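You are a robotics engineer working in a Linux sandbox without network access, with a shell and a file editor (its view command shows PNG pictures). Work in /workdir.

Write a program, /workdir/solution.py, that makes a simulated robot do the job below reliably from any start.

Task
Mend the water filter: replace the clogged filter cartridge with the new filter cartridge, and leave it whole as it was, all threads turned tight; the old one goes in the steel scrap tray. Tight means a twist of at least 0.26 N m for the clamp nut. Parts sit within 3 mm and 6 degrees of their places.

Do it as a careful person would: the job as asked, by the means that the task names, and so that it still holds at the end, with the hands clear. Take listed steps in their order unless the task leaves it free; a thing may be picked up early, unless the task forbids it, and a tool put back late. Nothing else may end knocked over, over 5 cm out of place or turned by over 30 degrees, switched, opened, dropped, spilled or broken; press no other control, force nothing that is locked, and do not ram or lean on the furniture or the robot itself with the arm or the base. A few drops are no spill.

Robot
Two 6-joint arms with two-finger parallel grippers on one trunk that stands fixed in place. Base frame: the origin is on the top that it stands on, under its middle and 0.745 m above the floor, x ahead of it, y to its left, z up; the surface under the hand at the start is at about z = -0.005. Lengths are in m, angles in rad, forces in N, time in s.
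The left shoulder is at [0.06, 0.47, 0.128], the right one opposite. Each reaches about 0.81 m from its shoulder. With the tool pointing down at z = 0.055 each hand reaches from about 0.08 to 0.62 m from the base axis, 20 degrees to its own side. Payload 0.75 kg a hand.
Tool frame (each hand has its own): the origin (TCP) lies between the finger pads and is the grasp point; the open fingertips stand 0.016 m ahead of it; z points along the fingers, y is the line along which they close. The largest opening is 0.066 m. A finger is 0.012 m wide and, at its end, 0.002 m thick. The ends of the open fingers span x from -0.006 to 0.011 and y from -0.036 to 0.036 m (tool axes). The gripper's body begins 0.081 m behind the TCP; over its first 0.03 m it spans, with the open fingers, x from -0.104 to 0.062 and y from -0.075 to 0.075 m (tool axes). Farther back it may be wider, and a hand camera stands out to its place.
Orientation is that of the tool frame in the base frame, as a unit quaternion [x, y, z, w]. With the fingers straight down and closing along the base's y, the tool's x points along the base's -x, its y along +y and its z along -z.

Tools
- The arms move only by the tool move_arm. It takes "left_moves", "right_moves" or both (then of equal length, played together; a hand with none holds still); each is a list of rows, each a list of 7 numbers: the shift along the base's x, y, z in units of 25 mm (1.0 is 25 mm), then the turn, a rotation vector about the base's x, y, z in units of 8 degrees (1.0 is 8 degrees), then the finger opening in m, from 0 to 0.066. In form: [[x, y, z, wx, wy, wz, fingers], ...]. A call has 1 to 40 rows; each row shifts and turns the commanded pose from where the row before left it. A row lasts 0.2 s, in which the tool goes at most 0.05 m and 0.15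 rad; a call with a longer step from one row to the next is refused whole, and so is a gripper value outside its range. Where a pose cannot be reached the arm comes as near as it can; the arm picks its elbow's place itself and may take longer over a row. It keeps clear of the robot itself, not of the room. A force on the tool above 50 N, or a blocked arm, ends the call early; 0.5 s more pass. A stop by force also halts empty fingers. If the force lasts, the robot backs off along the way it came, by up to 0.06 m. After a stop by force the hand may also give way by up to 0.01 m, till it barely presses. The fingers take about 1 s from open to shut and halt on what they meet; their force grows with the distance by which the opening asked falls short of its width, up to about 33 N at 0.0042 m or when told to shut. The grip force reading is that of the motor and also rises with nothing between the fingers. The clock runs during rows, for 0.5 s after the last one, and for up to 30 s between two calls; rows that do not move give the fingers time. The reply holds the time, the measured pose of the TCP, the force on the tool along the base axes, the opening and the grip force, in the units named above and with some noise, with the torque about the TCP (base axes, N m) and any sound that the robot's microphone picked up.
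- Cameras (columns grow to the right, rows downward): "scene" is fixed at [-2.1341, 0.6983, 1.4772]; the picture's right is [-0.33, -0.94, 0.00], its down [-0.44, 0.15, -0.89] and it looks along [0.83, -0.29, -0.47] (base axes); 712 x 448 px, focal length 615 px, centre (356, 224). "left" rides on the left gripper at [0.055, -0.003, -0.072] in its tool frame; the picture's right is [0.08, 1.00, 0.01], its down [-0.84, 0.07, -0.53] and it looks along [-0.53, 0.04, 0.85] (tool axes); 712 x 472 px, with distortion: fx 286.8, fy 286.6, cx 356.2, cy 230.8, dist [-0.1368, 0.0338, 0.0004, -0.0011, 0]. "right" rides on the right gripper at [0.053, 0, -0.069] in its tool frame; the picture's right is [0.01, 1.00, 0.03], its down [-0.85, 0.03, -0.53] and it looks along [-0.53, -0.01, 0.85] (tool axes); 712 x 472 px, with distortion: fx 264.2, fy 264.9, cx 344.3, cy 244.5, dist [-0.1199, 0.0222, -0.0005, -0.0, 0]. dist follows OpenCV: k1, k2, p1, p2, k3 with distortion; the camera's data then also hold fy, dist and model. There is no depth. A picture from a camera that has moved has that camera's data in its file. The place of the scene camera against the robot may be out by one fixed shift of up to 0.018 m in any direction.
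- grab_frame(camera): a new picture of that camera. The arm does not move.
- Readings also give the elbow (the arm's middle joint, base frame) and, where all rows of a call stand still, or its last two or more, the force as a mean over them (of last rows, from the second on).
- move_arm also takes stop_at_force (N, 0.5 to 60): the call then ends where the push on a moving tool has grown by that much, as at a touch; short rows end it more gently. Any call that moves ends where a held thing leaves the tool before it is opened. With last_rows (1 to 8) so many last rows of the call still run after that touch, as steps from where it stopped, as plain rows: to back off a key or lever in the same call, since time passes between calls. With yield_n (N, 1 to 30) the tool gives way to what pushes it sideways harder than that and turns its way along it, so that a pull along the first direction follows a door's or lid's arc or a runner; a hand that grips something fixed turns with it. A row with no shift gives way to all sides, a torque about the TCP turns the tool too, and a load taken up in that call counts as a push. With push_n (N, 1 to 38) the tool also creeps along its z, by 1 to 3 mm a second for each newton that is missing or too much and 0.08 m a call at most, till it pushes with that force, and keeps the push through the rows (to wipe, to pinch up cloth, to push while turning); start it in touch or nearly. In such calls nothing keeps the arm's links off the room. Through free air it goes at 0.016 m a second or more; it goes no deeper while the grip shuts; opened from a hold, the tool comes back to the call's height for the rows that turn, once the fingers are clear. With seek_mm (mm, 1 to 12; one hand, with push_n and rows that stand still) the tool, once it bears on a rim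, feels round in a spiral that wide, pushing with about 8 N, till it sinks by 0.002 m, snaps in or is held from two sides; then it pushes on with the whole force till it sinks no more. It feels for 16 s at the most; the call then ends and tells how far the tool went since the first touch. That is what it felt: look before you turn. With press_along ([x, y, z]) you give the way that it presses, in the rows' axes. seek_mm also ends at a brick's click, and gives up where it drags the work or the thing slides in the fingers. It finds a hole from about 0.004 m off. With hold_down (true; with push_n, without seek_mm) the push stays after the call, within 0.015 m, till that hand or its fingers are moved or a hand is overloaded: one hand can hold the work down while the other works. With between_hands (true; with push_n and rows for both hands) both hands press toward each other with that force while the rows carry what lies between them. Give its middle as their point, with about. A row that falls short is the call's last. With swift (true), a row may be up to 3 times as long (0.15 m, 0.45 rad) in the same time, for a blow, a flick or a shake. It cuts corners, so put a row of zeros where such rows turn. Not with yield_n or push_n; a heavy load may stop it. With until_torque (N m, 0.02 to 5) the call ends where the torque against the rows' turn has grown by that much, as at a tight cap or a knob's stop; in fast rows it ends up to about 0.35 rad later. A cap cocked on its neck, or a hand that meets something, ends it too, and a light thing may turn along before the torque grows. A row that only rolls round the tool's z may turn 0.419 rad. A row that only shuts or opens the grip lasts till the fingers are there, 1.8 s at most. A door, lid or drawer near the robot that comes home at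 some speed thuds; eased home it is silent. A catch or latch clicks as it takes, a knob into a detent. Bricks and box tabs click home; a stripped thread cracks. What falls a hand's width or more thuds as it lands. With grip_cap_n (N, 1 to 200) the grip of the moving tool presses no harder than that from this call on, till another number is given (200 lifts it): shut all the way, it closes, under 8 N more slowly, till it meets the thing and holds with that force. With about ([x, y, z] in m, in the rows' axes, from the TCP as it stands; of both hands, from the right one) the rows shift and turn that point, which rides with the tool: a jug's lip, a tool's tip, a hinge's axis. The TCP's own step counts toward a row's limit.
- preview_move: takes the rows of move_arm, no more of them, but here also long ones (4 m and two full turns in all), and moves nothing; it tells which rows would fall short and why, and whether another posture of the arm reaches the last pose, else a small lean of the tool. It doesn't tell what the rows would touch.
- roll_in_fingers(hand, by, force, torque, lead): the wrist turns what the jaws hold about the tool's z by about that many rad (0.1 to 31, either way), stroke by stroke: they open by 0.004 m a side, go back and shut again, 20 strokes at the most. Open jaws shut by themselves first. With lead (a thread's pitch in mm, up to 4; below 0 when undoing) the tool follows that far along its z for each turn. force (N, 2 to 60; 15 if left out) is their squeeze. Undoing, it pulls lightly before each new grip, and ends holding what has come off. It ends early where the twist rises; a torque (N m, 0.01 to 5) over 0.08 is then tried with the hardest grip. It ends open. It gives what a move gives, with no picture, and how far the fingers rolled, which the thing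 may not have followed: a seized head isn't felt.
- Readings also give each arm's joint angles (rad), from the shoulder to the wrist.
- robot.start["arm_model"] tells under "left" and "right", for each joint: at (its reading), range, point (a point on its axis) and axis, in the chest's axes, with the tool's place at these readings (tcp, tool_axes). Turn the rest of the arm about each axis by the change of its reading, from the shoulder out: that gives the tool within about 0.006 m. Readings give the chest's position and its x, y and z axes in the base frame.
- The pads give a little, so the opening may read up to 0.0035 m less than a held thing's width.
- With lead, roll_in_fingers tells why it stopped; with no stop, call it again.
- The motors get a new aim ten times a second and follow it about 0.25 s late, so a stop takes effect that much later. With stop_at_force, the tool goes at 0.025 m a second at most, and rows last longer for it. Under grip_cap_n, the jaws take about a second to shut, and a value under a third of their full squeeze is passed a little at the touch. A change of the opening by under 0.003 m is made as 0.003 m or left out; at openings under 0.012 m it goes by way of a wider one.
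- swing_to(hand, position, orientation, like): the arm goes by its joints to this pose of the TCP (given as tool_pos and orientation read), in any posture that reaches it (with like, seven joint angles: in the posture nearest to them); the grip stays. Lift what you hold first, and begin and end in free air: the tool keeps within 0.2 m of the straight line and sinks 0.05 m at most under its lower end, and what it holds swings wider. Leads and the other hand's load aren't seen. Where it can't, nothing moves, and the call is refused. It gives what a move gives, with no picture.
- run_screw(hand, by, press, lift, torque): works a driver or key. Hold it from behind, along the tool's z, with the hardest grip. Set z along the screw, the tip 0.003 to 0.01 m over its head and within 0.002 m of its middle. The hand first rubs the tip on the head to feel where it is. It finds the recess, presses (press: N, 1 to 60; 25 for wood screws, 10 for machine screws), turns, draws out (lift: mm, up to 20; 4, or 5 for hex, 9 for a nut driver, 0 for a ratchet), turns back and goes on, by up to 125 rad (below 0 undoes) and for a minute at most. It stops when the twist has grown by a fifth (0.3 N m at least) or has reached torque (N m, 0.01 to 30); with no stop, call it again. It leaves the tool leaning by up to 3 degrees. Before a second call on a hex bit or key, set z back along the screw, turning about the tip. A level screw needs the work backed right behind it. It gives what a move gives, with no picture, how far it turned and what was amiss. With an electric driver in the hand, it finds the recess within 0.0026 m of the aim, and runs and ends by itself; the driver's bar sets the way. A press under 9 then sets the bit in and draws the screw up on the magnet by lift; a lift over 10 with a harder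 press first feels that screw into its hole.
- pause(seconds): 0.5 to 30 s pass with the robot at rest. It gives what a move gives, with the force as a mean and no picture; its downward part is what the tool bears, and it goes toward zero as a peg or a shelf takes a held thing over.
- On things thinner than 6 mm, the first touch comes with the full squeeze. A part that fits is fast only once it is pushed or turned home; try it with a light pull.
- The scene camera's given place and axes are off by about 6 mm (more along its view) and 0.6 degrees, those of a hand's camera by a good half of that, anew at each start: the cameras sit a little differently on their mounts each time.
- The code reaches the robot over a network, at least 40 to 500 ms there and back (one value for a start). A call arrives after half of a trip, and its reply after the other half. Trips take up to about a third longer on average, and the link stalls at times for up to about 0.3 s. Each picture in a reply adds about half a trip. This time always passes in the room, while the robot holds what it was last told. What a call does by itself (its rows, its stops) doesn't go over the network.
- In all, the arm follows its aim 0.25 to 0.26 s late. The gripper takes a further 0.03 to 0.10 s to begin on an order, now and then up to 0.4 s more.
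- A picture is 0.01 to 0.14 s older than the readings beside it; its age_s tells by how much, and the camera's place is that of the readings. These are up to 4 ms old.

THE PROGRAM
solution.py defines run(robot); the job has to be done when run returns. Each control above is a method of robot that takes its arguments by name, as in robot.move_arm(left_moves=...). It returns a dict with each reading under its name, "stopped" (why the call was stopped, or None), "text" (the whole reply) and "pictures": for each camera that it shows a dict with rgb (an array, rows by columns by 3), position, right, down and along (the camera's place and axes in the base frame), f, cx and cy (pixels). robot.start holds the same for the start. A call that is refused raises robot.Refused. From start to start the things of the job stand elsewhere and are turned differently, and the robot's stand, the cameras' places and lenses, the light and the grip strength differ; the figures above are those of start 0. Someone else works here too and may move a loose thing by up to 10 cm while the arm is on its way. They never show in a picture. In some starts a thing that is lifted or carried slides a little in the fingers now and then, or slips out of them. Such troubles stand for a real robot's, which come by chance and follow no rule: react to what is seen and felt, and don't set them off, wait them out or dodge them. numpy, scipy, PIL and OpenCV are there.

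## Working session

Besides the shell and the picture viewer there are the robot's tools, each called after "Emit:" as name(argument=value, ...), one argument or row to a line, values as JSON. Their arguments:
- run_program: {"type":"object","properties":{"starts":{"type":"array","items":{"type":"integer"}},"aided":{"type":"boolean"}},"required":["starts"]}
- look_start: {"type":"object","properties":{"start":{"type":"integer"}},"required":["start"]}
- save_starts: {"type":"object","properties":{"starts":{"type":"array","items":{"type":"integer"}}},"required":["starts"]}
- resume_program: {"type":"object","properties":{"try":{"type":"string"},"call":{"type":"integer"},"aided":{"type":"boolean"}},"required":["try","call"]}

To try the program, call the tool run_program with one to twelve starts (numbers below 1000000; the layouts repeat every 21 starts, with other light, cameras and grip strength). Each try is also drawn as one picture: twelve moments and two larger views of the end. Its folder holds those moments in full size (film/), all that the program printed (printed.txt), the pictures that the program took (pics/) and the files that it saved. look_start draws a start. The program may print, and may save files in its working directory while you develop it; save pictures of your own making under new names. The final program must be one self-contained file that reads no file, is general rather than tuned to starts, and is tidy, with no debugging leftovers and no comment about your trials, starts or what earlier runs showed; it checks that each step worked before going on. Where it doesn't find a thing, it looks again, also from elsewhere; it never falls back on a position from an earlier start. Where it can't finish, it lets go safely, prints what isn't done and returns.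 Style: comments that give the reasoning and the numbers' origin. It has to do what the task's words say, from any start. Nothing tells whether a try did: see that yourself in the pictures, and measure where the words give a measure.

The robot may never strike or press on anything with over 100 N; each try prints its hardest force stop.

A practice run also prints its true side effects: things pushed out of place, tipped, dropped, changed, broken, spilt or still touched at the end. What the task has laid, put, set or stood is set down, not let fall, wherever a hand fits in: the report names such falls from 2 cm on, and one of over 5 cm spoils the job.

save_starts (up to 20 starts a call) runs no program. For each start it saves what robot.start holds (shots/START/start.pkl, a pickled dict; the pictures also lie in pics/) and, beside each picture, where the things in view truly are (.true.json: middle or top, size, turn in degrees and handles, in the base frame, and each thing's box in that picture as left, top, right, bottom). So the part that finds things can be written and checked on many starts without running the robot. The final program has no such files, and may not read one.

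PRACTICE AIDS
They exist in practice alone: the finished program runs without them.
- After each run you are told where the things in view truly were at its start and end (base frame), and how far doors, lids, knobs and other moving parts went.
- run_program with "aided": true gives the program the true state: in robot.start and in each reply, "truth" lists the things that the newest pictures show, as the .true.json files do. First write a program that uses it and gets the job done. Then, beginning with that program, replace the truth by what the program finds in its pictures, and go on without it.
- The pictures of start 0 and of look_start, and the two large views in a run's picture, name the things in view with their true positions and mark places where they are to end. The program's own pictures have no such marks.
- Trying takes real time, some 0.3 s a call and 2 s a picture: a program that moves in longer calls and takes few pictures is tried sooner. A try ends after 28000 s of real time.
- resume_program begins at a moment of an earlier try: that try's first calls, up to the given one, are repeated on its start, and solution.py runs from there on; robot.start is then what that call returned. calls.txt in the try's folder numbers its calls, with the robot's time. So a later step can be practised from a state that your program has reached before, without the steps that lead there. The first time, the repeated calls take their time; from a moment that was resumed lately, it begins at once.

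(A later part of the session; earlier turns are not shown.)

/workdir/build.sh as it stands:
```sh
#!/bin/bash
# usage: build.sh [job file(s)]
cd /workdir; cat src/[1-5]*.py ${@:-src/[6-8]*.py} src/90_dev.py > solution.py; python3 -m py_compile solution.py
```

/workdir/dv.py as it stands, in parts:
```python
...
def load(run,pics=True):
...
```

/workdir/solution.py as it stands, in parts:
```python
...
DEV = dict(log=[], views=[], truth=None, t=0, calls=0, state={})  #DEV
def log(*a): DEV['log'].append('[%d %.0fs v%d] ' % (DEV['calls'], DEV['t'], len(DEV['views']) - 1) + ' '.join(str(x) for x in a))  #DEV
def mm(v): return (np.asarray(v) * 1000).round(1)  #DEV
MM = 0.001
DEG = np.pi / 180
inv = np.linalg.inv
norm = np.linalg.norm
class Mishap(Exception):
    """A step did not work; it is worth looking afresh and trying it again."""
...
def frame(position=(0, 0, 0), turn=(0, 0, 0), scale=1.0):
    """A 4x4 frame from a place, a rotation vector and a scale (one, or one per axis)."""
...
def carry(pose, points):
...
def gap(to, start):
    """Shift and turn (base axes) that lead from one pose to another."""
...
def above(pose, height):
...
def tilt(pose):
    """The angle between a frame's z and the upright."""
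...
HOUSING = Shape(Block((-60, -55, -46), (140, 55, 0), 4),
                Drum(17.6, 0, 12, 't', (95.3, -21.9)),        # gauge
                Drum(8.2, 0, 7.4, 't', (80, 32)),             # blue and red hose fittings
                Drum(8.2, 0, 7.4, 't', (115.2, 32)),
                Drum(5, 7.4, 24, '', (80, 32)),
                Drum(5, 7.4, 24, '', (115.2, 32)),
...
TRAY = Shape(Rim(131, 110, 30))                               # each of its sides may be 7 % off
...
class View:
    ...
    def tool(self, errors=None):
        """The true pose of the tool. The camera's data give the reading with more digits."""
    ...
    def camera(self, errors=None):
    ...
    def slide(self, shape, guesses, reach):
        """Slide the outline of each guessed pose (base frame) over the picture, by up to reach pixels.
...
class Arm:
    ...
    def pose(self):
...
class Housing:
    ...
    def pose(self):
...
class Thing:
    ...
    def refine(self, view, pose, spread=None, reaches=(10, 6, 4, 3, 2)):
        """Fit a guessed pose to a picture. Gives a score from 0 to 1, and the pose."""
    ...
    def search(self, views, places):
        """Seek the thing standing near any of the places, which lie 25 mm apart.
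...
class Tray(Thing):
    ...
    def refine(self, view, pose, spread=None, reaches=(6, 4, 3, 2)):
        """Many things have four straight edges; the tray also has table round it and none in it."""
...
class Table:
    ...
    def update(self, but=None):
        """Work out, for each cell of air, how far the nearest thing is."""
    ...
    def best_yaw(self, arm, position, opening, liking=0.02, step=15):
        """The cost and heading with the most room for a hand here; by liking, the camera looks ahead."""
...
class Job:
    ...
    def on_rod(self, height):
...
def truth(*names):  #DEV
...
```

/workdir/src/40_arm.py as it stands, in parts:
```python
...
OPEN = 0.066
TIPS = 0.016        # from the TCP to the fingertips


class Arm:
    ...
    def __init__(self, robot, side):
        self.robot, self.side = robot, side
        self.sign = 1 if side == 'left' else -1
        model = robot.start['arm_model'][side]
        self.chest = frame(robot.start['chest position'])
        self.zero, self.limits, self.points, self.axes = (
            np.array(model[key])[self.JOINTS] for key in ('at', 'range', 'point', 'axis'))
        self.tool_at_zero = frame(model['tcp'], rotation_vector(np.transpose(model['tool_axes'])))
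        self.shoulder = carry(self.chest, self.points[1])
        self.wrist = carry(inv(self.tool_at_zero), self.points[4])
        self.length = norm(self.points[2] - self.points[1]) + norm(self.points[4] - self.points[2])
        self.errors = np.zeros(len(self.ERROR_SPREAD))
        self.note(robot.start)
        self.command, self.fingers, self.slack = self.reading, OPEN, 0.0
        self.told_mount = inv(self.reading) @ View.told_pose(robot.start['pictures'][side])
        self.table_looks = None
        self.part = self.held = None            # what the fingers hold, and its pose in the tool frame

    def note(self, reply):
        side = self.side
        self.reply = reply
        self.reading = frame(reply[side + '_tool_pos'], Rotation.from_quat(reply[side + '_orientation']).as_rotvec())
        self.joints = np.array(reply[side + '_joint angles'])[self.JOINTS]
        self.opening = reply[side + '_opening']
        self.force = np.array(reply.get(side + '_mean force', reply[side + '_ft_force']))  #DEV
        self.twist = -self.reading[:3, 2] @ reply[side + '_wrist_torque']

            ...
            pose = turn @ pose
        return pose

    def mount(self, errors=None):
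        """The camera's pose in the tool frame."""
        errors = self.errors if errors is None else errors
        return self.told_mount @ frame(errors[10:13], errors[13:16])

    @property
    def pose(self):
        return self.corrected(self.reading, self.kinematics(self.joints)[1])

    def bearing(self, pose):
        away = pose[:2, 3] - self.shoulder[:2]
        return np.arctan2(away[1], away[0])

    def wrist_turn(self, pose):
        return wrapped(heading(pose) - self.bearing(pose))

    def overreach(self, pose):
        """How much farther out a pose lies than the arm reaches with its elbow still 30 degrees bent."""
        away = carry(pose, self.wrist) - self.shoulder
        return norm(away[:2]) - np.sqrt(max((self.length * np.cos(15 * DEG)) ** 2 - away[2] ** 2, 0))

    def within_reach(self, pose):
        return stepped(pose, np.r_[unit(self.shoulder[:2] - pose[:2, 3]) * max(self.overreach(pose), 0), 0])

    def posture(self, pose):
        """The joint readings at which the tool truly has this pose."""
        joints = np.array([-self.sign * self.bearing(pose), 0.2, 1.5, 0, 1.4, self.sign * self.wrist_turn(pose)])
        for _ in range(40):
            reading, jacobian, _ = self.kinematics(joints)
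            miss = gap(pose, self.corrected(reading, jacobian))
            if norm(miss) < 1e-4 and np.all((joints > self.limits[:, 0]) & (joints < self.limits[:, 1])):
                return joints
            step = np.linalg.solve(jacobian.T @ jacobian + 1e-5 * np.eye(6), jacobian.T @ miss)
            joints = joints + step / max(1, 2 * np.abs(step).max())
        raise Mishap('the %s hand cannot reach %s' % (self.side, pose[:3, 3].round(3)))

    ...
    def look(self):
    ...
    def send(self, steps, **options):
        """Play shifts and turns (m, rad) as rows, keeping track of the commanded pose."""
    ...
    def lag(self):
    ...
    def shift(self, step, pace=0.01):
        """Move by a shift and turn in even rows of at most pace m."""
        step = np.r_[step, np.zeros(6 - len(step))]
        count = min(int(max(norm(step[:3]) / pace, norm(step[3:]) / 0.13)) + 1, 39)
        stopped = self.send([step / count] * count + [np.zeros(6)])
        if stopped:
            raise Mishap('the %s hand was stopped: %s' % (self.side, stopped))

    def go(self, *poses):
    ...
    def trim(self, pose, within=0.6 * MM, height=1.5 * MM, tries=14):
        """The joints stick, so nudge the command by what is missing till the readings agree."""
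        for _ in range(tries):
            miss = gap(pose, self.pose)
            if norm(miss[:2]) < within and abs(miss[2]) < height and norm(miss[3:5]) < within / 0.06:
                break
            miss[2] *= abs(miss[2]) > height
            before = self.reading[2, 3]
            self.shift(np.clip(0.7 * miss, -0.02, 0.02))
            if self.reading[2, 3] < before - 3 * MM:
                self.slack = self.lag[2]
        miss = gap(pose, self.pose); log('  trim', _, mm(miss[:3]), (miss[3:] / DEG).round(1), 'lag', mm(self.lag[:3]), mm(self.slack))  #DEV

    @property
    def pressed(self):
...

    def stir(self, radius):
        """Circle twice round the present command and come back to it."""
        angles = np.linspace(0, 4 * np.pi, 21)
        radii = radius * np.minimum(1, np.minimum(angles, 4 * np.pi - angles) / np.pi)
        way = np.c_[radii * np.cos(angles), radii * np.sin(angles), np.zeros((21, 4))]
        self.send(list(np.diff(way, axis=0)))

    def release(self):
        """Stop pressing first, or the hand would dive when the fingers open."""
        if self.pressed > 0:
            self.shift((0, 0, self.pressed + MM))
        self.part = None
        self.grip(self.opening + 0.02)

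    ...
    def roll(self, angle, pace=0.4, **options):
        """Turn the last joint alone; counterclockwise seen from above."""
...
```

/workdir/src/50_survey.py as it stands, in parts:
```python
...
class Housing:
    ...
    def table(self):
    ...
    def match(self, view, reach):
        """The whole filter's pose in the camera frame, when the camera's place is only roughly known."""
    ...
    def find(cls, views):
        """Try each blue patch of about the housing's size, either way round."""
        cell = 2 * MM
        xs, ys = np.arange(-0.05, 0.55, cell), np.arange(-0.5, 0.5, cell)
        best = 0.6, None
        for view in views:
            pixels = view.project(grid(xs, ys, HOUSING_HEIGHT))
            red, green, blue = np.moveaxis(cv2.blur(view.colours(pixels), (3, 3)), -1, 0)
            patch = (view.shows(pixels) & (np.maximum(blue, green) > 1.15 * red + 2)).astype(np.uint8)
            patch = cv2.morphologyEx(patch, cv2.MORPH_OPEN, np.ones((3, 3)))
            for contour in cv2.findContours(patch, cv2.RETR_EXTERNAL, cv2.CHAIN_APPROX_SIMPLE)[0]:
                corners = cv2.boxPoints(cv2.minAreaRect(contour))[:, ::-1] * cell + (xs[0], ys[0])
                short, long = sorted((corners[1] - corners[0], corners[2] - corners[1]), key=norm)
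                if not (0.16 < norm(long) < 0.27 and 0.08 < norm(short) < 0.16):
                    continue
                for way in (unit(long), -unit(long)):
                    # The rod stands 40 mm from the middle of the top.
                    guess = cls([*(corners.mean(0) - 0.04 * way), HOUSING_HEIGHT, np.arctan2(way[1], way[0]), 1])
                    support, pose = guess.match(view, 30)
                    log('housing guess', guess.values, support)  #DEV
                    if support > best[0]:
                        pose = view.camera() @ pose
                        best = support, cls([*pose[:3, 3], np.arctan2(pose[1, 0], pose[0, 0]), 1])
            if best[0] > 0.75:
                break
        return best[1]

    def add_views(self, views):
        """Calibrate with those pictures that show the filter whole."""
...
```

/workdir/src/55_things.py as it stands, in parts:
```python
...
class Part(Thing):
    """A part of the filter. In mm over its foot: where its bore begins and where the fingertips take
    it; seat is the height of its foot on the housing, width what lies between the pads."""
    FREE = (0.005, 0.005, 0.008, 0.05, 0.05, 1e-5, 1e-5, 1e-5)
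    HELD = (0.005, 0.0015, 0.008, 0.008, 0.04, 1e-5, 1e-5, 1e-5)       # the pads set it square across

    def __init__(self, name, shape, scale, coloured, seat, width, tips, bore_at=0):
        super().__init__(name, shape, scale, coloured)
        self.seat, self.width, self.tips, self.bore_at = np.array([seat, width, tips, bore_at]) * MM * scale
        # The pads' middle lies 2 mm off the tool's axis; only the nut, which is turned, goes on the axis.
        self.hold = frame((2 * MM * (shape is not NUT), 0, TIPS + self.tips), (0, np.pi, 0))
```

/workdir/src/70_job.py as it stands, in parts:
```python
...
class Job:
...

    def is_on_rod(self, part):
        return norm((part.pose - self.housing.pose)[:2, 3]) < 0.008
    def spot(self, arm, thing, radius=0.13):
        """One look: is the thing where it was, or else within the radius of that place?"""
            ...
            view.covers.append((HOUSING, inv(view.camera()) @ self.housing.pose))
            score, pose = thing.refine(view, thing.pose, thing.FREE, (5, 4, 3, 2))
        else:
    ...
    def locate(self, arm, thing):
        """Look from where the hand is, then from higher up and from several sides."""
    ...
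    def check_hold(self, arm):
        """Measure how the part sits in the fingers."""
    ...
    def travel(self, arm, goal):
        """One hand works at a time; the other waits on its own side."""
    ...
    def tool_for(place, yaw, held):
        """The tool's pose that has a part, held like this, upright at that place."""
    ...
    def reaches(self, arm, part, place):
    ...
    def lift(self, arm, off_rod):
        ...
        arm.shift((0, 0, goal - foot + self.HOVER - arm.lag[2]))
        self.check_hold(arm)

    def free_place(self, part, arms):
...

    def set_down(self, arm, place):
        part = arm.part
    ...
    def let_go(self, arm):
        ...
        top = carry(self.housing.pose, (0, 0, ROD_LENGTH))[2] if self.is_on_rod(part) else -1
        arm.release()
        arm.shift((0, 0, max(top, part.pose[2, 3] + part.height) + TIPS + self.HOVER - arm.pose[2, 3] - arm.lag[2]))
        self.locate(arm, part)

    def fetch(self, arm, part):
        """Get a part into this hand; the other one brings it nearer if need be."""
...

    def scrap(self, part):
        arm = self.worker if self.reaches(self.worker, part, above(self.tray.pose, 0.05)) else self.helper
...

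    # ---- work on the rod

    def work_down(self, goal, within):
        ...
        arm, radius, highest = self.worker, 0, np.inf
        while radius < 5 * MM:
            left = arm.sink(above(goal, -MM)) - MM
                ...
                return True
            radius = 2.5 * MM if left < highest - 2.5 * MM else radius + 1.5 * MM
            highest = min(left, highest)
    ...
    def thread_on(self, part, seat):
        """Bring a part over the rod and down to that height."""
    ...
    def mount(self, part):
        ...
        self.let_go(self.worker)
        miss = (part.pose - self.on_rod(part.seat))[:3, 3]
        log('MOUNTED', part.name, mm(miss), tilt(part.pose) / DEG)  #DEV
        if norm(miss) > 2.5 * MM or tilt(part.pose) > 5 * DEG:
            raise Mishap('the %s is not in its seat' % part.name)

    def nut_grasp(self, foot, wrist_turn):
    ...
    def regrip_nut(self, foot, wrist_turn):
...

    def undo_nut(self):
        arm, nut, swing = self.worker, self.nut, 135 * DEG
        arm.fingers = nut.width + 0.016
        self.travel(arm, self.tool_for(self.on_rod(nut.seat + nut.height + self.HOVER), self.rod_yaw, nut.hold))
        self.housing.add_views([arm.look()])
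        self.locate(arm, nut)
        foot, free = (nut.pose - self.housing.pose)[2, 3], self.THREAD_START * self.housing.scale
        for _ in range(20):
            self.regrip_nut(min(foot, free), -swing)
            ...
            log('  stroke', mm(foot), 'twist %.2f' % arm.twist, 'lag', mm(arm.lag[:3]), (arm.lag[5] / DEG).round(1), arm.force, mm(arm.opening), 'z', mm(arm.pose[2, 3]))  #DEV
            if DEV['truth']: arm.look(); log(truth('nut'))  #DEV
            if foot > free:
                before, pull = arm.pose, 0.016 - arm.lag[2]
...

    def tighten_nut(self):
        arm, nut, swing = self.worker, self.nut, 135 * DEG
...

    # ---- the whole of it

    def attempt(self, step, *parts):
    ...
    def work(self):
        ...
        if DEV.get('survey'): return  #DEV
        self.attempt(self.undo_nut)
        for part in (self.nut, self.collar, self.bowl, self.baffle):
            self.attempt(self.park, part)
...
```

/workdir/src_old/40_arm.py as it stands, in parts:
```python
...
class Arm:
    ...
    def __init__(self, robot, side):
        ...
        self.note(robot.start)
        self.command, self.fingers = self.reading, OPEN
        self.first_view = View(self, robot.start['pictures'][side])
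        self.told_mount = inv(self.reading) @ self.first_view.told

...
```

```bash
cd /workdir && for s in 2 9 17 19; do echo "-- $s"; sed -n "/===== mount \['new/,\$p" runs/008_start$s/log.txt | awk '/=====/{print $4,$5,$6,$7} /sink/{last=$0} /STIR/{n=split(last,a," "); f=a[n]; sub(/\]/,"",f); if (f=="") f=a[n-1]; if (f+0>5) print "   ",$5,$6,$7, f} /MOUNTED/{print}' | tr '\n' ';' | cut -c1-900; echo; done; grep -h "held" runs/008_start*/log.txt | awk '{print}' | sed 's/.*held //' | awk '{k=$1" "$2; s[k]=s[k]" "$3} END{for(k in s) print k, s[k]}'; grep -h " spot" runs/008_start{2,9,11,17,19}/log.txt | sed 's/.*spot //' | awk '{k=$1" "$2; s[k]=s[k]" "$3} END{for(k in s) print k, s[k]}'
```

```text
-- 2
===== mount ['new cartridge'];[307 578s v55] MOUNTED new cartridge [ 0.5 -0.3  1.5] 0.2316832174031909;===== mount ['baffle disc'];[337 627s v59] MOUNTED baffle disc [ 0.6 -0.  -0.9] 0.5812570134957292;===== mount ['filter bowl'];[375 694s v63] MOUNTED filter bowl [ 0.1 -0.1 -0.2] 0.5733845303244517;===== mount ['sealing collar'];[411 750s v67] MOUNTED sealing collar [ 0.5  0.5 -0.9] 0.4521132385083199;===== tighten_nut [] ;    2.5 left 5.2 13.8;    4.0 left 5.1 10.6;

-- 9
===== mount ['new cartridge'];===== mount ['new cartridge'];    2.5 left 94.5 6.9;[355 522s v63] MOUNTED new cartridge [-0.1 -0.2  0.7] 0.2835808711784669;===== mount ['baffle disc'];===== mount ['baffle disc'];[410 595s v69] MOUNTED baffle disc [-0.6  0.3  0.5] 0.5214751193440342;===== mount ['filter bowl'];[447 642s v73] MOUNTED filter bowl [-0.3  0.3  0.2] 0.5030443016224573;===== mount ['sealing collar'];===== mount ['sealing collar'];[499 711s v79] MOUNTED sealing collar [-0.2 -0.5 -0.5] 0.7792372799774568;===== tighten_nut [] ;    2.5 left 5.1 14.4;    4.0 left 5.1 9.7;

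-- 17
===== mount ['new cartridge'];===== mount ['new cartridge'];[382 717s v63] MOUNTED new cartridge [-0.1  0.5  1.3] 0.24605335516635707;===== mount ['baffle disc'];[425 796s v67] MOUNTED baffle disc [-0.9  2.3  4.1] 3.4279605020515045;===== mount ['baffle disc'];[472 864s v71] MOUNTED baffle disc [-0.5  2.1  4.2] 2.8583502928290736;===== mount ['baffle disc'];

-- 19
===== mount ['new cartridge'];===== mount ['new cartridge'];===== mount ['new cartridge'];[416 791s v66] MOUNTED new cartridge [-0.6  0.5  2.4] 0.34035270571519877;

new cartridge  0.89 0.87 0.9 0.94 0.93 0.91 0.85 0.83 0.8 0.82 0.83 0.84 0.86 0.83 0.85 0.87 0.86 0.86 0.89 0.9
clogged cartridge  0.93 0.85 0.83 0.82 0.93 0.87 0.86 0.86 0.88 0.9 0.83 0.88 0.92 0.89 0.9 0.9 0.94 0.88 0.89 0.89
baffle disc  0.91 0.84 0.92 0.91 0.92 0.91 0.84 0.87 0.86 0.84 0.85 0.91 0.86 0.84 0.81 0.86 0.9 0.9 0.82 0.89 0.88 0.88 0.93
sealing collar  0.95 0.95 0.87 0.95 0.99 0.97 0.95 0.95 0.97 0.94 0.97 0.94 0.92 0.95 0.95 0.97
clamp nut  0.61 0.68 0.74 0.79 0.68 0.73 0.74 0.74 0.78 0.76 0.56 0.7 0.66 0.65
filter bowl  0.85 0.85 0.83 0.82 0.85 0.76 0.8 0.82 0.83 0.8 0.85 0.77 0.81 0.84
new cartridge  0.88 0.91 0.89 0.87 0.88 0.95 -0.15 0.86 0.88 0.91 0.94 0.88 0.84 0.84 0.93
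clogged cartridge  0.79 0.83 0.85 0.85 0.79 0.77 0.84 0.86 0.87 0.71 0.76 0.11 0.38 0.76 0.77 0.82 0.77 0.82 0.8 0.81 0.76 0.78 0.77 0.7
baffle disc  0.74 0.95 0.91 0.93 0.77 0.92 0.9 0.9 0.86 0.98 0.84 0.9 0.89 0.86 0.76 0.79 0.75 0.69 0.91
scrap tray  0.72 0.87 0.9 0.94
sealing collar  1.0 0.99 0.97 1.0 1.0 1.0 0.99 1.0 1.0 0.9 1.0 1.0 1.0 1.0 0.96
clamp nut  0.95 0.93 0.94 0.93 0.88 0.95 0.9 0.84 0.95 0.88 0.85 0.89
filter bowl  0.86 0.88 0.89 0.83 0.83 0.77 0.73 0.81 0.82 0.77 0.82 0.8 0.36 0.85 0.75
```

```bash
cd /workdir && grep -h "MISHAP\|SEARCH" runs/008_start{2,9,17,19}/log.txt | cut -c1-150; grep -n -B1 -A6 "spot filter bowl 0.36\|spot new cartridge -0.15" runs/008_start*/log.txt | grep -v "find\|trim\|sink" | cut -c1-160; sed -n '/===== undo/,/===== park/p' runs/008_start9/log.txt | grep -v 'find\|cal \|trim' | cut -c1-150; grep -A12 "===== tighten" runs/008_start9/log.txt | tail -7| cut -c1-150
```

```text
[138 228s v35] MISHAP the fingers did not get round the filter bowl
[198 307s v44] MISHAP the fingers did not get round the clogged cartridge
[312 472s v61] MISHAP the new cartridge did not go down the rod
[381 564s v67] MISHAP the baffle disc did not go down the rod
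[481 691s v77] MISHAP the sealing collar did not go down the rod
[177 339s v39]   SEARCH filter bowl [151.8 223.4  -1.9]
[265 491s v53]   SEARCH new cartridge [ 280.5 -243.3   -0.7]
[327 605s v61] MISHAP the new cartridge did not go down the rod
[425 796s v67] MISHAP the baffle disc is not in its seat
[472 864s v71] MISHAP the baffle disc is not in its seat
[503 924s v75] MISHAP the baffle disc did not go down the rod
[134 270s v35] MISHAP the fingers did not get round the sealing collar
[302 532s v59] MISHAP something is in the way of the new cartridge
[310 542s v60] MISHAP something is in the way of the new cartridge
[416 791s v66] MISHAP the new cartridge is not in its seat
runs/008_start17/log.txt-86-[173 334s v38]   let go filter bowl [150.6 217.4  -1.9] table -1.6
runs/008_start17/log.txt:87:[177 339s v39]   spot filter bowl 0.36 [150.9 222.3  -1.9] moved [ 0.3  4.9 -0. ] tilt 2.5 [124. 122. 119.]
runs/008_start17/log.txt-89-[177 339s v39]     backing filter bowl [(np.float64(0.97), [151.8, 223.4])]
runs/008_start17/log.txt-90-[177 339s v39]   SEARCH filter bowl [151.8 223.4  -1.9]
runs/008_start17/log.txt-91-[177 339s v39] ===== park ['baffle disc']
runs/008_start17/log.txt-92-[177 339s v39]   travel left [187.2  70.5 168.5] -75 cost 0.01 height 0.169
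runs/008_start17/log.txt-93-[179 344s v40]   spot baffle disc 0.84 [186.2  73.5 107.5] moved [-0.5  1.   2. ] tilt 2.3 [16. 84. 39.]
--
runs/008_start17/log.txt-134-[263 487s v52]   travel right [ 220.4 -270.9  103.6] -30 cost 0.00 height 0.104
runs/008_start17/log.txt:135:[265 491s v53]   spot new cartridge -0.15 [ 220.  -271.1   -0.5] moved [ 1.3 -1.1  0.2] tilt 0.4 [118.  95.  67.]
runs/008_start17/log.txt-138-[265 491s v53]     backing new cartridge [(np.float64(1.08), [280.5, -243.3]), (np.float64(0.76), [272.9, -391.4])]
runs/008_start17/log.txt-139-[265 491s v53]   SEARCH new cartridge [ 280.5 -243.3   -0.7]
runs/008_start17/log.txt-140-[265 491s v53]   travel right [ 281.9 -241.9  103.7] 45 cost 0.00 height 0.104
runs/008_start17/log.txt-141-[267 496s v54]   spot new cartridge 0.86 [ 280.8 -243.1   -1.4] moved [ 0.3  0.2 -0.7] tilt 0.3 [198. 193. 206.]
[42 74s v19] ===== undo_nut []
[42 74s v19]   travel left [262.1  74.7 185.2] 0 cost 0.00 height 0.294
[44 93s v20] match [0.93]
[44 93s v20] housing [ 0.2618  0.0748  0.0357 -1.5265  0.9243] [0.95 0.95 0.93 0.94 0.99 0.95 0.99 0.9  0.96 0.96 0.94 0.96 0.92 0.96 0.9  0.93]
[45 93s v21]   spot clamp nut 0.93 [261.5  74.9 120.1] moved [-0.6  0.2  2.1] tilt 1.3 [ 9. 10. 12.]
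[52 108s v21]   stroke 85.3 twist -0.04 lag [ 0.  -0.7  6.3] 0.3 [ 1.5 -1.7 -3.6] 31.2 z 137.6
[53 108s v22] clamp nut [0.261, 0.074, 0.129] tilt 0 yaw -31.0
[59 119s v22]   stroke 86.3 twist -0.01 lag [ 1.4 -3.2  1.5] 0.4 [-2.4  5.3  0.5] 30.7 z 140.8
[60 119s v23] clamp nut [0.261, 0.074, 0.13] tilt 0 yaw -123.0
[67 132s v23]   stroke 87.2 twist -0.03 lag [ 3.2 -0.6  1.4] 0.5 [-1.3  1.3  0.1] 30.2 z 140.9
[68 132s v24] clamp nut [0.261, 0.074, 0.131] tilt 0 yaw 144.0
[74 143s v24]   stroke 88.1 twist -0.04 lag [ 0.7 -2.9  1.9] 0.3 [-2.2  4.2 -0.1] 30.0 z 141.9
[75 143s v25] clamp nut [0.261, 0.074, 0.132] tilt 0 yaw 52.0
[79 152s v25]   stroke 89.1 twist -0.03 lag [ 0.6 -3.6  1.2] 0.3 [-3.5  7.7 -0.2] 30.0 z 142.6
[80 152s v26] clamp nut [0.261, 0.074, 0.133] tilt 0 yaw -40.0
[86 164s v26]   stroke 90.0 twist -0.04 lag [ 3.9 -1.8  1.6] 0.8 [-2.9  2.7 -0.5] 29.8 z 143.6
[87 164s v27] clamp nut [0.261, 0.074, 0.134] tilt 1 yaw -131.0
[88 166s v27]   pull 10.7 [-1.7  4.5 -2.2]
[90 167s v28]   held clamp nut 0.56 [-1.1  0.  -0.4] change [-1.1  0.  -0.4] tilt [3.1 0.3] open -3.5
[90 167s v28] ===== park ['clamp nut']
[511 725s v81]   held clamp nut 0.66 [-0.2  0.1 -1.4] change [0.4 0.1 0.1] tilt [-1.5 -0.4] open -3.5
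[511 725s v81]   travel left [261.2  74.8 177.3] 0 cost 0.00 height 0.177
[513 729s v82]   held clamp nut 0.65 [-0.2  0.1 -1.2] change [-0.1  0.   0.1] tilt [-1.5 -0.3] open -3.5
[516 733s v82]   trim 3 [-0.  -0.3 -1. ] [-0.1  0.1 -0. ] lag [-0.8 -1.4  0.9] 0.8
[519 736s v82]   sink 3 [-0.7  0.7 -6.1] [0.5 0.2 0. ] lag [-2.  -0.4 -4.6] pressed 5.4 [-0.1 -0.6 14.4]
[519 736s v82]   STIR 2.5 left 5.1
[520 740s v82]   sink 0 [-0.7  0.8 -6.1] [0.9 0.2 0. ] lag [-2.  -0.3 -4.6] pressed 5.4 [-1.   1.4  9.7]
```

```bash
cd /workdir && cat > t5.py <<'E'
import sys,dv,re,glob
from solution import *
for run in ('008_start2','008_start9','008_start11','008_start17','008_start19'):
    d=dv.load(run); job=d['state']['job']; parts={p.name:p for p in job.stack+[job.new]}
    out=[]
    for l in open(f'runs/{run}/log.txt'):
        m=re.search(r'v(\d+)\]\s+spot (\w+ \w+) \S+ \[(.*?)\]',l)
        if not m or m[2] not in parts: continue
        pos=np.array(m[3].split(),float)/1e3
        if norm(pos[:2]-job.housing.pose[:2,3])>0.008: continue
        v=d['views'][int(m[1])]; p=parts[m[2]]; v.covers=[(HOUSING,inv(v.camera())@job.housing.pose)]
        row=m[2][:7]
        for sp in (p.FREE,(0.005,0.005,0.008,0.001,0.001,1e-5,1e-5,1e-5),(0.0001,0.0001,0.008,0.001,0.001,1e-5,1e-5,1e-5)):
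            s,q=p.refine(v,job.on_rod(p.seat),sp,(5,4,3,2)); e=mm((q-job.on_rod(p.seat))[:3,3]); row+=' | %.2f %.1f %4.1f'%(s,norm(e[:2]),e[2])
        out.append(row)
    print(run); print('\n'.join(out))
E
python t5.py
```

```text
008_start2
clamp n | 0.95 0.3  1.7 | 0.90 0.2  1.6 | 0.94 0.0  1.9
sealing | 1.00 0.5 -0.8 | 1.00 0.5 -0.9 | 1.00 0.0 -0.0
filter  | 0.85 1.4 -0.5 | 0.79 0.5 -0.4 | 0.80 0.1 -0.0
baffle  | 0.74 2.8  3.8 | 0.85 0.7  1.2 | 0.92 0.0  0.1
clogged | 0.79 0.2 -0.1 | 0.76 0.2 -0.0 | 0.80 0.1  0.0
new car | 0.93 0.6  1.5 | 0.92 0.4  1.4 | 0.87 0.1  2.2
baffle  | 0.93 0.6 -0.9 | 0.92 0.4 -0.6 | 0.90 0.1  0.2
filter  | 0.83 0.1 -0.2 | 0.79 0.4  0.1 | 0.73 0.1  0.5
sealing | 1.00 0.7 -0.9 | 1.00 0.7 -1.0 | 1.00 0.1  0.1
008_start9
clamp n | 0.91 0.3  1.2 | 0.91 0.0  1.1 | 0.91 0.0  1.1
sealing | 1.00 0.1 -0.5 | 1.00 0.1 -0.5 | 1.00 0.0 -0.4
filter  | 0.83 1.1 -0.4 | 0.77 0.2 -0.3 | 0.77 0.1 -0.2
filter  | 0.80 0.5  0.2 | 0.77 0.3  0.2 | 0.77 0.1  0.2
baffle  | 0.74 2.0  3.1 | 0.87 0.4  0.6 | 0.96 0.1  0.1
clogged | 0.79 0.1  0.2 | 0.82 0.1  0.0 | 0.82 0.0 -0.1
clogged | 0.77 0.2  0.3 | 0.79 0.3  0.2 | 0.78 0.1 -0.1
new car | 0.95 0.2  0.7 | 0.92 0.3  0.6 | 0.89 0.1  0.3
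baffle  | 0.90 0.7  0.6 | 0.93 0.7  0.4 | 0.88 0.2 -0.8
filter  | 0.82 0.4  0.2 | 0.81 0.3  0.1 | 0.83 0.1 -0.2
sealing | 1.00 0.5 -0.5 | 1.00 0.4 -0.6 | 1.00 0.2 -0.9
008_start11
clamp n | 0.90 0.5  0.8 | 0.88 0.1  0.5 | 0.89 0.0  0.6
sealing | 1.00 0.3  1.2 | 1.00 0.3  1.0 | 1.00 0.0  1.5
filter  | 0.78 0.1  0.8 | 0.79 0.1  0.8 | 0.78 0.1  0.8
baffle  | 0.82 1.3  3.0 | 0.82 0.8  2.2 | 0.86 0.1  1.1
clogged | 0.71 0.6  1.2 | 0.76 0.2  1.3 | 0.74 0.1  1.5
008_start17
clamp n | 0.94 0.7  1.5 | 0.95 0.3  1.2 | 0.87 0.1  1.0
sealing | 1.00 0.4  0.6 | 1.00 0.4  0.7 | 1.00 0.1  1.3
filter  | 0.80 0.8  0.6 | 0.75 0.4  0.7 | 0.75 0.1  0.9
baffle  | 0.84 1.2  2.8 | 0.76 0.9  2.4 | 0.82 0.1  1.4
clogged | 0.76 0.3  1.1 | 0.77 0.1  1.1 | 0.81 0.0  1.2
new car | 0.94 0.5  1.3 | 0.96 0.5  1.3 | 0.86 0.1  0.3
baffle  | 0.88 2.5  4.1 | 0.76 1.3  2.5 | 0.82 0.0  0.0
baffle  | 0.81 1.7  2.6 | 0.80 0.9  1.7 | 0.79 0.1  0.3
baffle  | 0.82 2.7  4.7 | 0.84 1.1  2.8 | 0.86 0.1  0.8
baffle  | 0.79 2.0  3.1 | 0.72 1.2  2.3 | 0.81 0.1  0.6
008_start19
clamp n | 0.87 0.3  0.5 | 0.84 0.3  0.4 | 0.84 0.0  0.9
sealing | 1.00 0.4  0.2 | 1.00 0.3  0.2 | 0.98 0.1  0.6
sealing | 1.00 0.6  0.4 | 1.00 0.6  0.3 | 1.00 0.1  1.0
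filter  | 0.85 0.4  1.0 | 0.81 0.1  1.0 | 0.80 0.0  1.1
baffle  | 0.67 2.2  3.9 | 0.79 0.8  2.2 | 0.83 0.1  1.2
clogged | 0.75 0.7  1.1 | 0.74 0.5  1.2 | 0.73 0.1  0.8
new car | 0.92 0.8  2.4 | 0.93 0.7  2.4 | 0.77 0.1  1.1
```

```bash
cd /workdir && cp -r src src_008 && cat > ed.py <<'E'
def sub(path, old, new, count=1):
    s=open(path).read()
    assert s.count(old)>=1, ('missing', path, old[:70])
    assert count!=1 or s.count(old)==1, ('many', path, old[:70])
    open(path,'w').write(s.replace(old,new))
def between(path, start, end, new):
    s=open(path).read()
    assert s.count(start)==1, ('start', s.count(start), start)
    i=s.index(start); j=s.index(end,i+1) if end else len(s)
    open(path,'w').write(s[:i]+new+s[j:])
E
python - <<'E'
from ed import *
A='src/40_arm.py'; J='src/70_job.py'; S='src/50_survey.py'; T='src/55_things.py'
sub(A,"TIPS = 0.016        # from the TCP to the fingertips\n","TIPS = 0.016        # from the TCP to the fingertips\nTOUCH = 3.5         # N; five times the noise of a force reading\n")
sub(A,"self.command, self.fingers, self.slack = self.reading, OPEN, 0.0\n","self.command, self.fingers = self.reading, OPEN\n        self.drags = collections.deque([2.0], 9)    # the joints' friction (N) in the last free descents\n")
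sub(A,"        self.force = np.array(reply.get(side + '_mean force', reply[side + '_ft_force']))  #DEV\n","        self.force = np.array(reply[side + '_ft_force'])\n")
sub(A,"""            if norm(miss) < 1e-4 and np.all((joints > self.limits[:, 0]) & (joints < self.limits[:, 1])):
                return joints
""","""            allowed = np.clip(joints, self.limits[:, 0] + 0.03, self.limits[:, 1] - 0.03)
            if norm(miss) < 1e-4 and norm(joints - allowed) < 0.2:
                return allowed
""")
sub(A,'"""The joint readings at which the tool truly has this pose."""','"""The joint readings at which the tool truly has this pose, or nearly so at a joint\'s end."""')
sub(A,"""        stopped = self.send([step / count] * count + [np.zeros(6)])
        if stopped:
            raise Mishap('the %s hand was stopped: %s' % (self.side, stopped))
""","""        before = self.reading[2, 3]
        stopped = self.send([step / count] * count + [np.zeros(6)])
        if stopped:
            raise Mishap('the %s hand was stopped: %s' % (self.side, stopped))
        if self.reading[2, 3] - before < min(0.8 * step[2], -1.5 * MM):
            self.drags.append(self.force[2])
""")
sub(A,"""            before = self.reading[2, 3]
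            self.shift(np.clip(0.7 * miss, -0.02, 0.02))
            if self.reading[2, 3] < before - 3 * MM:
                self.slack = self.lag[2]
""","""            self.shift(np.clip(0.7 * miss, -0.02, 0.02))
""")
sub(A,", 'lag', mm(self.lag[:3]), mm(self.slack))  #DEV",", 'lag', mm(self.lag[:3]))  #DEV")
between(A,"    @property\n    def pressed","    def stir",'''    @property
    def pressed(self):
        """The force (N) with which something bears the tool."""
        return self.force[2] - np.median(self.drags)

    def sink(self, pose, stride=8 * MM):
        """Go down to a pose in steps, the first ones short, or till a touch. Gives the height that is left."""
        for count in range(70):
            miss = gap(pose, self.pose)
            if miss[2] > -0.7 * MM or self.pressed > TOUCH:
                break
            step = 0.5 * miss
            step[2] = max(miss[2] - 0.5 * MM, -stride, -2 * MM if count < 4 or self.pressed > TOUCH / 2 else -1)
            self.shift(step, 4 * MM)
        log('  sink', count, mm(miss[:3]), (miss[3:] / DEG).round(1), 'lag', mm(self.lag[:3]), 'pressed %.1f' % self.pressed, self.force)  #DEV
        return -miss[2]

''')
sub(A,"""        if self.pressed > 0:
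            self.shift((0, 0, self.pressed + MM))
""","""        if self.pressed > 0:
            self.shift((0, 0, self.pressed / STIFFNESS + MM))
""")
sub(A,"TOUCH = 3.5 ","STIFFNESS = 2000    # N/m, measured by pressing on the table\nTOUCH = 3.5 ")
sub(S,"""            if best[0] > 0.75:
                break
        return best[1]
""","""            if best[0] > 0.8:
                break
        if best[1] is None:
            return None
        # The round parts match either way round, so let all pictures vote on which end has the gauge.
        return max((best[1], cls(best[1].values + (0, 0, 0, np.pi, 0))),
                   key=lambda housing: sum(housing.match(view, 50)[0] for view in views))
""")
sub(T,"    HELD = (","    ON_ROD = (1e-4, 1e-4, 0.008, 0.001, 0.001, 1e-5, 1e-5, 1e-5)\n    HELD = (")
sub(J,"score, pose = thing.refine(view, thing.pose, thing.FREE, (5, 4, 3, 2))","score, pose = thing.refine(view, self.on_rod(self.foot(thing)), thing.ON_ROD, (6, 4, 3, 2))")
sub(J,"    def is_on_rod(self, part):","    def foot(self, part):\n        return (part.pose - self.housing.pose)[2, 3]\n\n    def is_on_rod(self, part):")
between(J,"    def scrap(self, part):","    # ---- work on the rod",'''    def in_tray(self, part):
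        place = carry(inv(self.tray.pose), (part.pose @ part.middle)[:3, 3])
        return np.all(np.abs(place) < TRAY.pieces[0].corners[0] + (-0.01, -0.01, 0.015))

    def scrap(self, part):
        for _ in range(3):
            expected = self.tray.pose
            arm = self.worker if self.reaches(self.worker, part, above(expected, 0.05)) else self.helper
            self.fetch(arm, part)
            self.hover(arm, above(expected, self.tray.height))
            self.locate(arm, self.tray)
            if norm((self.tray.pose - expected)[:3, 3]) < 0.02:
                break
        self.set_down(arm, frame(self.tray.pose[:3, 3] + (0, 0, 4 * MM)))
        self.spot(arm, self.tray)
        if not self.in_tray(part):
            raise Mishap('the %s is not in the tray' % part.name)

''')
between(J,"    def set_down(self, arm, place):","        self.check_hold(arm)\n        goal",'''    def hover(self, arm, place):
        """Carry the held part to a little over a place. Gives the heading that leaves most room there."""
        part = arm.part
        self.table.update(but=part)
        yaw = self.table.best_yaw(arm, carry(place, (0, 0, part.tips + TIPS)), min(part.width + 0.02, OPEN))[1]
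        self.travel(arm, above(self.tool_for(place, yaw, arm.held), self.HOVER + 0.01))
        return yaw

    def set_down(self, arm, place):
        part = arm.part
        yaw = self.hover(arm, place)
''')
sub(J,"while radius < 5 * MM:","while radius < 6 * MM:")
sub(J,"radius = 2.5 * MM if left < highest - 2.5 * MM else radius + 1.5 * MM","radius = 3.5 * MM if left < highest - 2.5 * MM else radius + MM")
sub(J,"""        miss = (part.pose - self.on_rod(part.seat))[:3, 3]
        log('MOUNTED', part.name, mm(miss), tilt(part.pose) / DEG)  #DEV
        if norm(miss) > 2.5 * MM or tilt(part.pose) > 5 * DEG:
            raise Mishap('the %s is not in its seat' % part.name)
""","""        self.check_seat(part)

    def check_seat(self, part):
        log('MOUNTED', part.name, mm(self.foot(part) - part.seat))  #DEV
        if not self.is_on_rod(part) or abs(self.foot(part) - part.seat) > 3 * MM:
            raise Mishap('the %s is not in its seat' % part.name)
""")
between(J,"    def tighten_nut(self):","    # ---- the whole of it",'''    def wind_up(self):
        """Turn the seated nut on in small steps. The twist is read at rest, where the wrist's friction
        adds up to 0.1 N m. The aim is twice what is asked; less will do if the pads begin to slide."""
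        most = 0
        for _ in range(14):
            self.worker.roll(-0.06)
            most = max(most, self.worker.twist)
            log('  wind %.2f' % self.worker.twist)  #DEV
            if most > 2 * self.TIGHT + 0.05:
                break
        return most > self.TIGHT + 0.13

    def tighten_nut(self):
        arm, nut, swing = self.worker, self.nut, 135 * DEG
        if arm.part is None and self.is_on_rod(nut):
            self.undo_nut()
        foot = self.THREAD_START * self.housing.scale
        self.thread_on(nut, foot)
        arm.part, nut.pose = None, self.on_rod(foot)
        for _ in range(18):
            arm.sink(above(arm.pose, -4 * MM))
            angle = arm.wrist_turn(arm.pose) + swing
            stopped = arm.roll(-angle, 0.14, until_torque=0.2)
            foot = max(foot - self.PITCH * angle / (2 * np.pi), nut.seat)
            log('  stroke', mm(foot), 'twist %.2f' % arm.twist, arm.force, mm(arm.opening), 'z', mm(arm.pose[2, 3]))  #DEV
            self.regrip_nut(foot, swing)
            if stopped and self.wind_up():
                break
        else:
            raise Mishap('the nut did not get tight')
        nut.pose = self.on_rod(nut.seat)
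        arm.release()
        self.look_at_nut()
        self.check_seat(nut)

''')
sub(J,"""        arm.fingers = nut.width + 0.016
        self.travel(arm, self.tool_for(self.on_rod(nut.seat + nut.height + self.HOVER), self.rod_yaw, nut.hold))
        self.housing.add_views([arm.look()])
        self.locate(arm, nut)
        foot, free = (nut.pose - self.housing.pose)[2, 3], self.THREAD_START * self.housing.scale
""","""        self.look_at_nut()
        foot, free = self.foot(nut), self.THREAD_START * self.housing.scale
""")
sub(J,"            if DEV['truth']: arm.look(); log(truth('nut'))  #DEV\n","")
sub(J,"    def undo_nut(self):",'''    def over_nut(self):
        nut = self.nut
        return self.tool_for(self.on_rod(nut.seat + nut.height + self.HOVER), self.rod_yaw, nut.hold)

    def look_at_nut(self):
        self.travel(self.worker, self.over_nut())
        self.locate(self.worker, self.nut)

    def undo_nut(self):''')
sub(J,"        arm.release()\n        self.look_at_nut()","        arm.release()\n        arm.shift((0, 0, nut.height + self.HOVER))\n        self.look_at_nut()")
sub(J,"        self.attempt(self.undo_nut)\n","        self.travel(self.worker, self.over_nut())\n        self.housing.add_views([self.worker.look()])\n        self.attempt(self.undo_nut)\n")
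sub(J,"    PITCH = ","    TIGHT = 0.26            # N m, as the task asks\n    PITCH = ")
E
./build.sh && python -c "import solution" && python -m pyflakes solution.py 2>/dev/null | head
```

```text
(no output)
```

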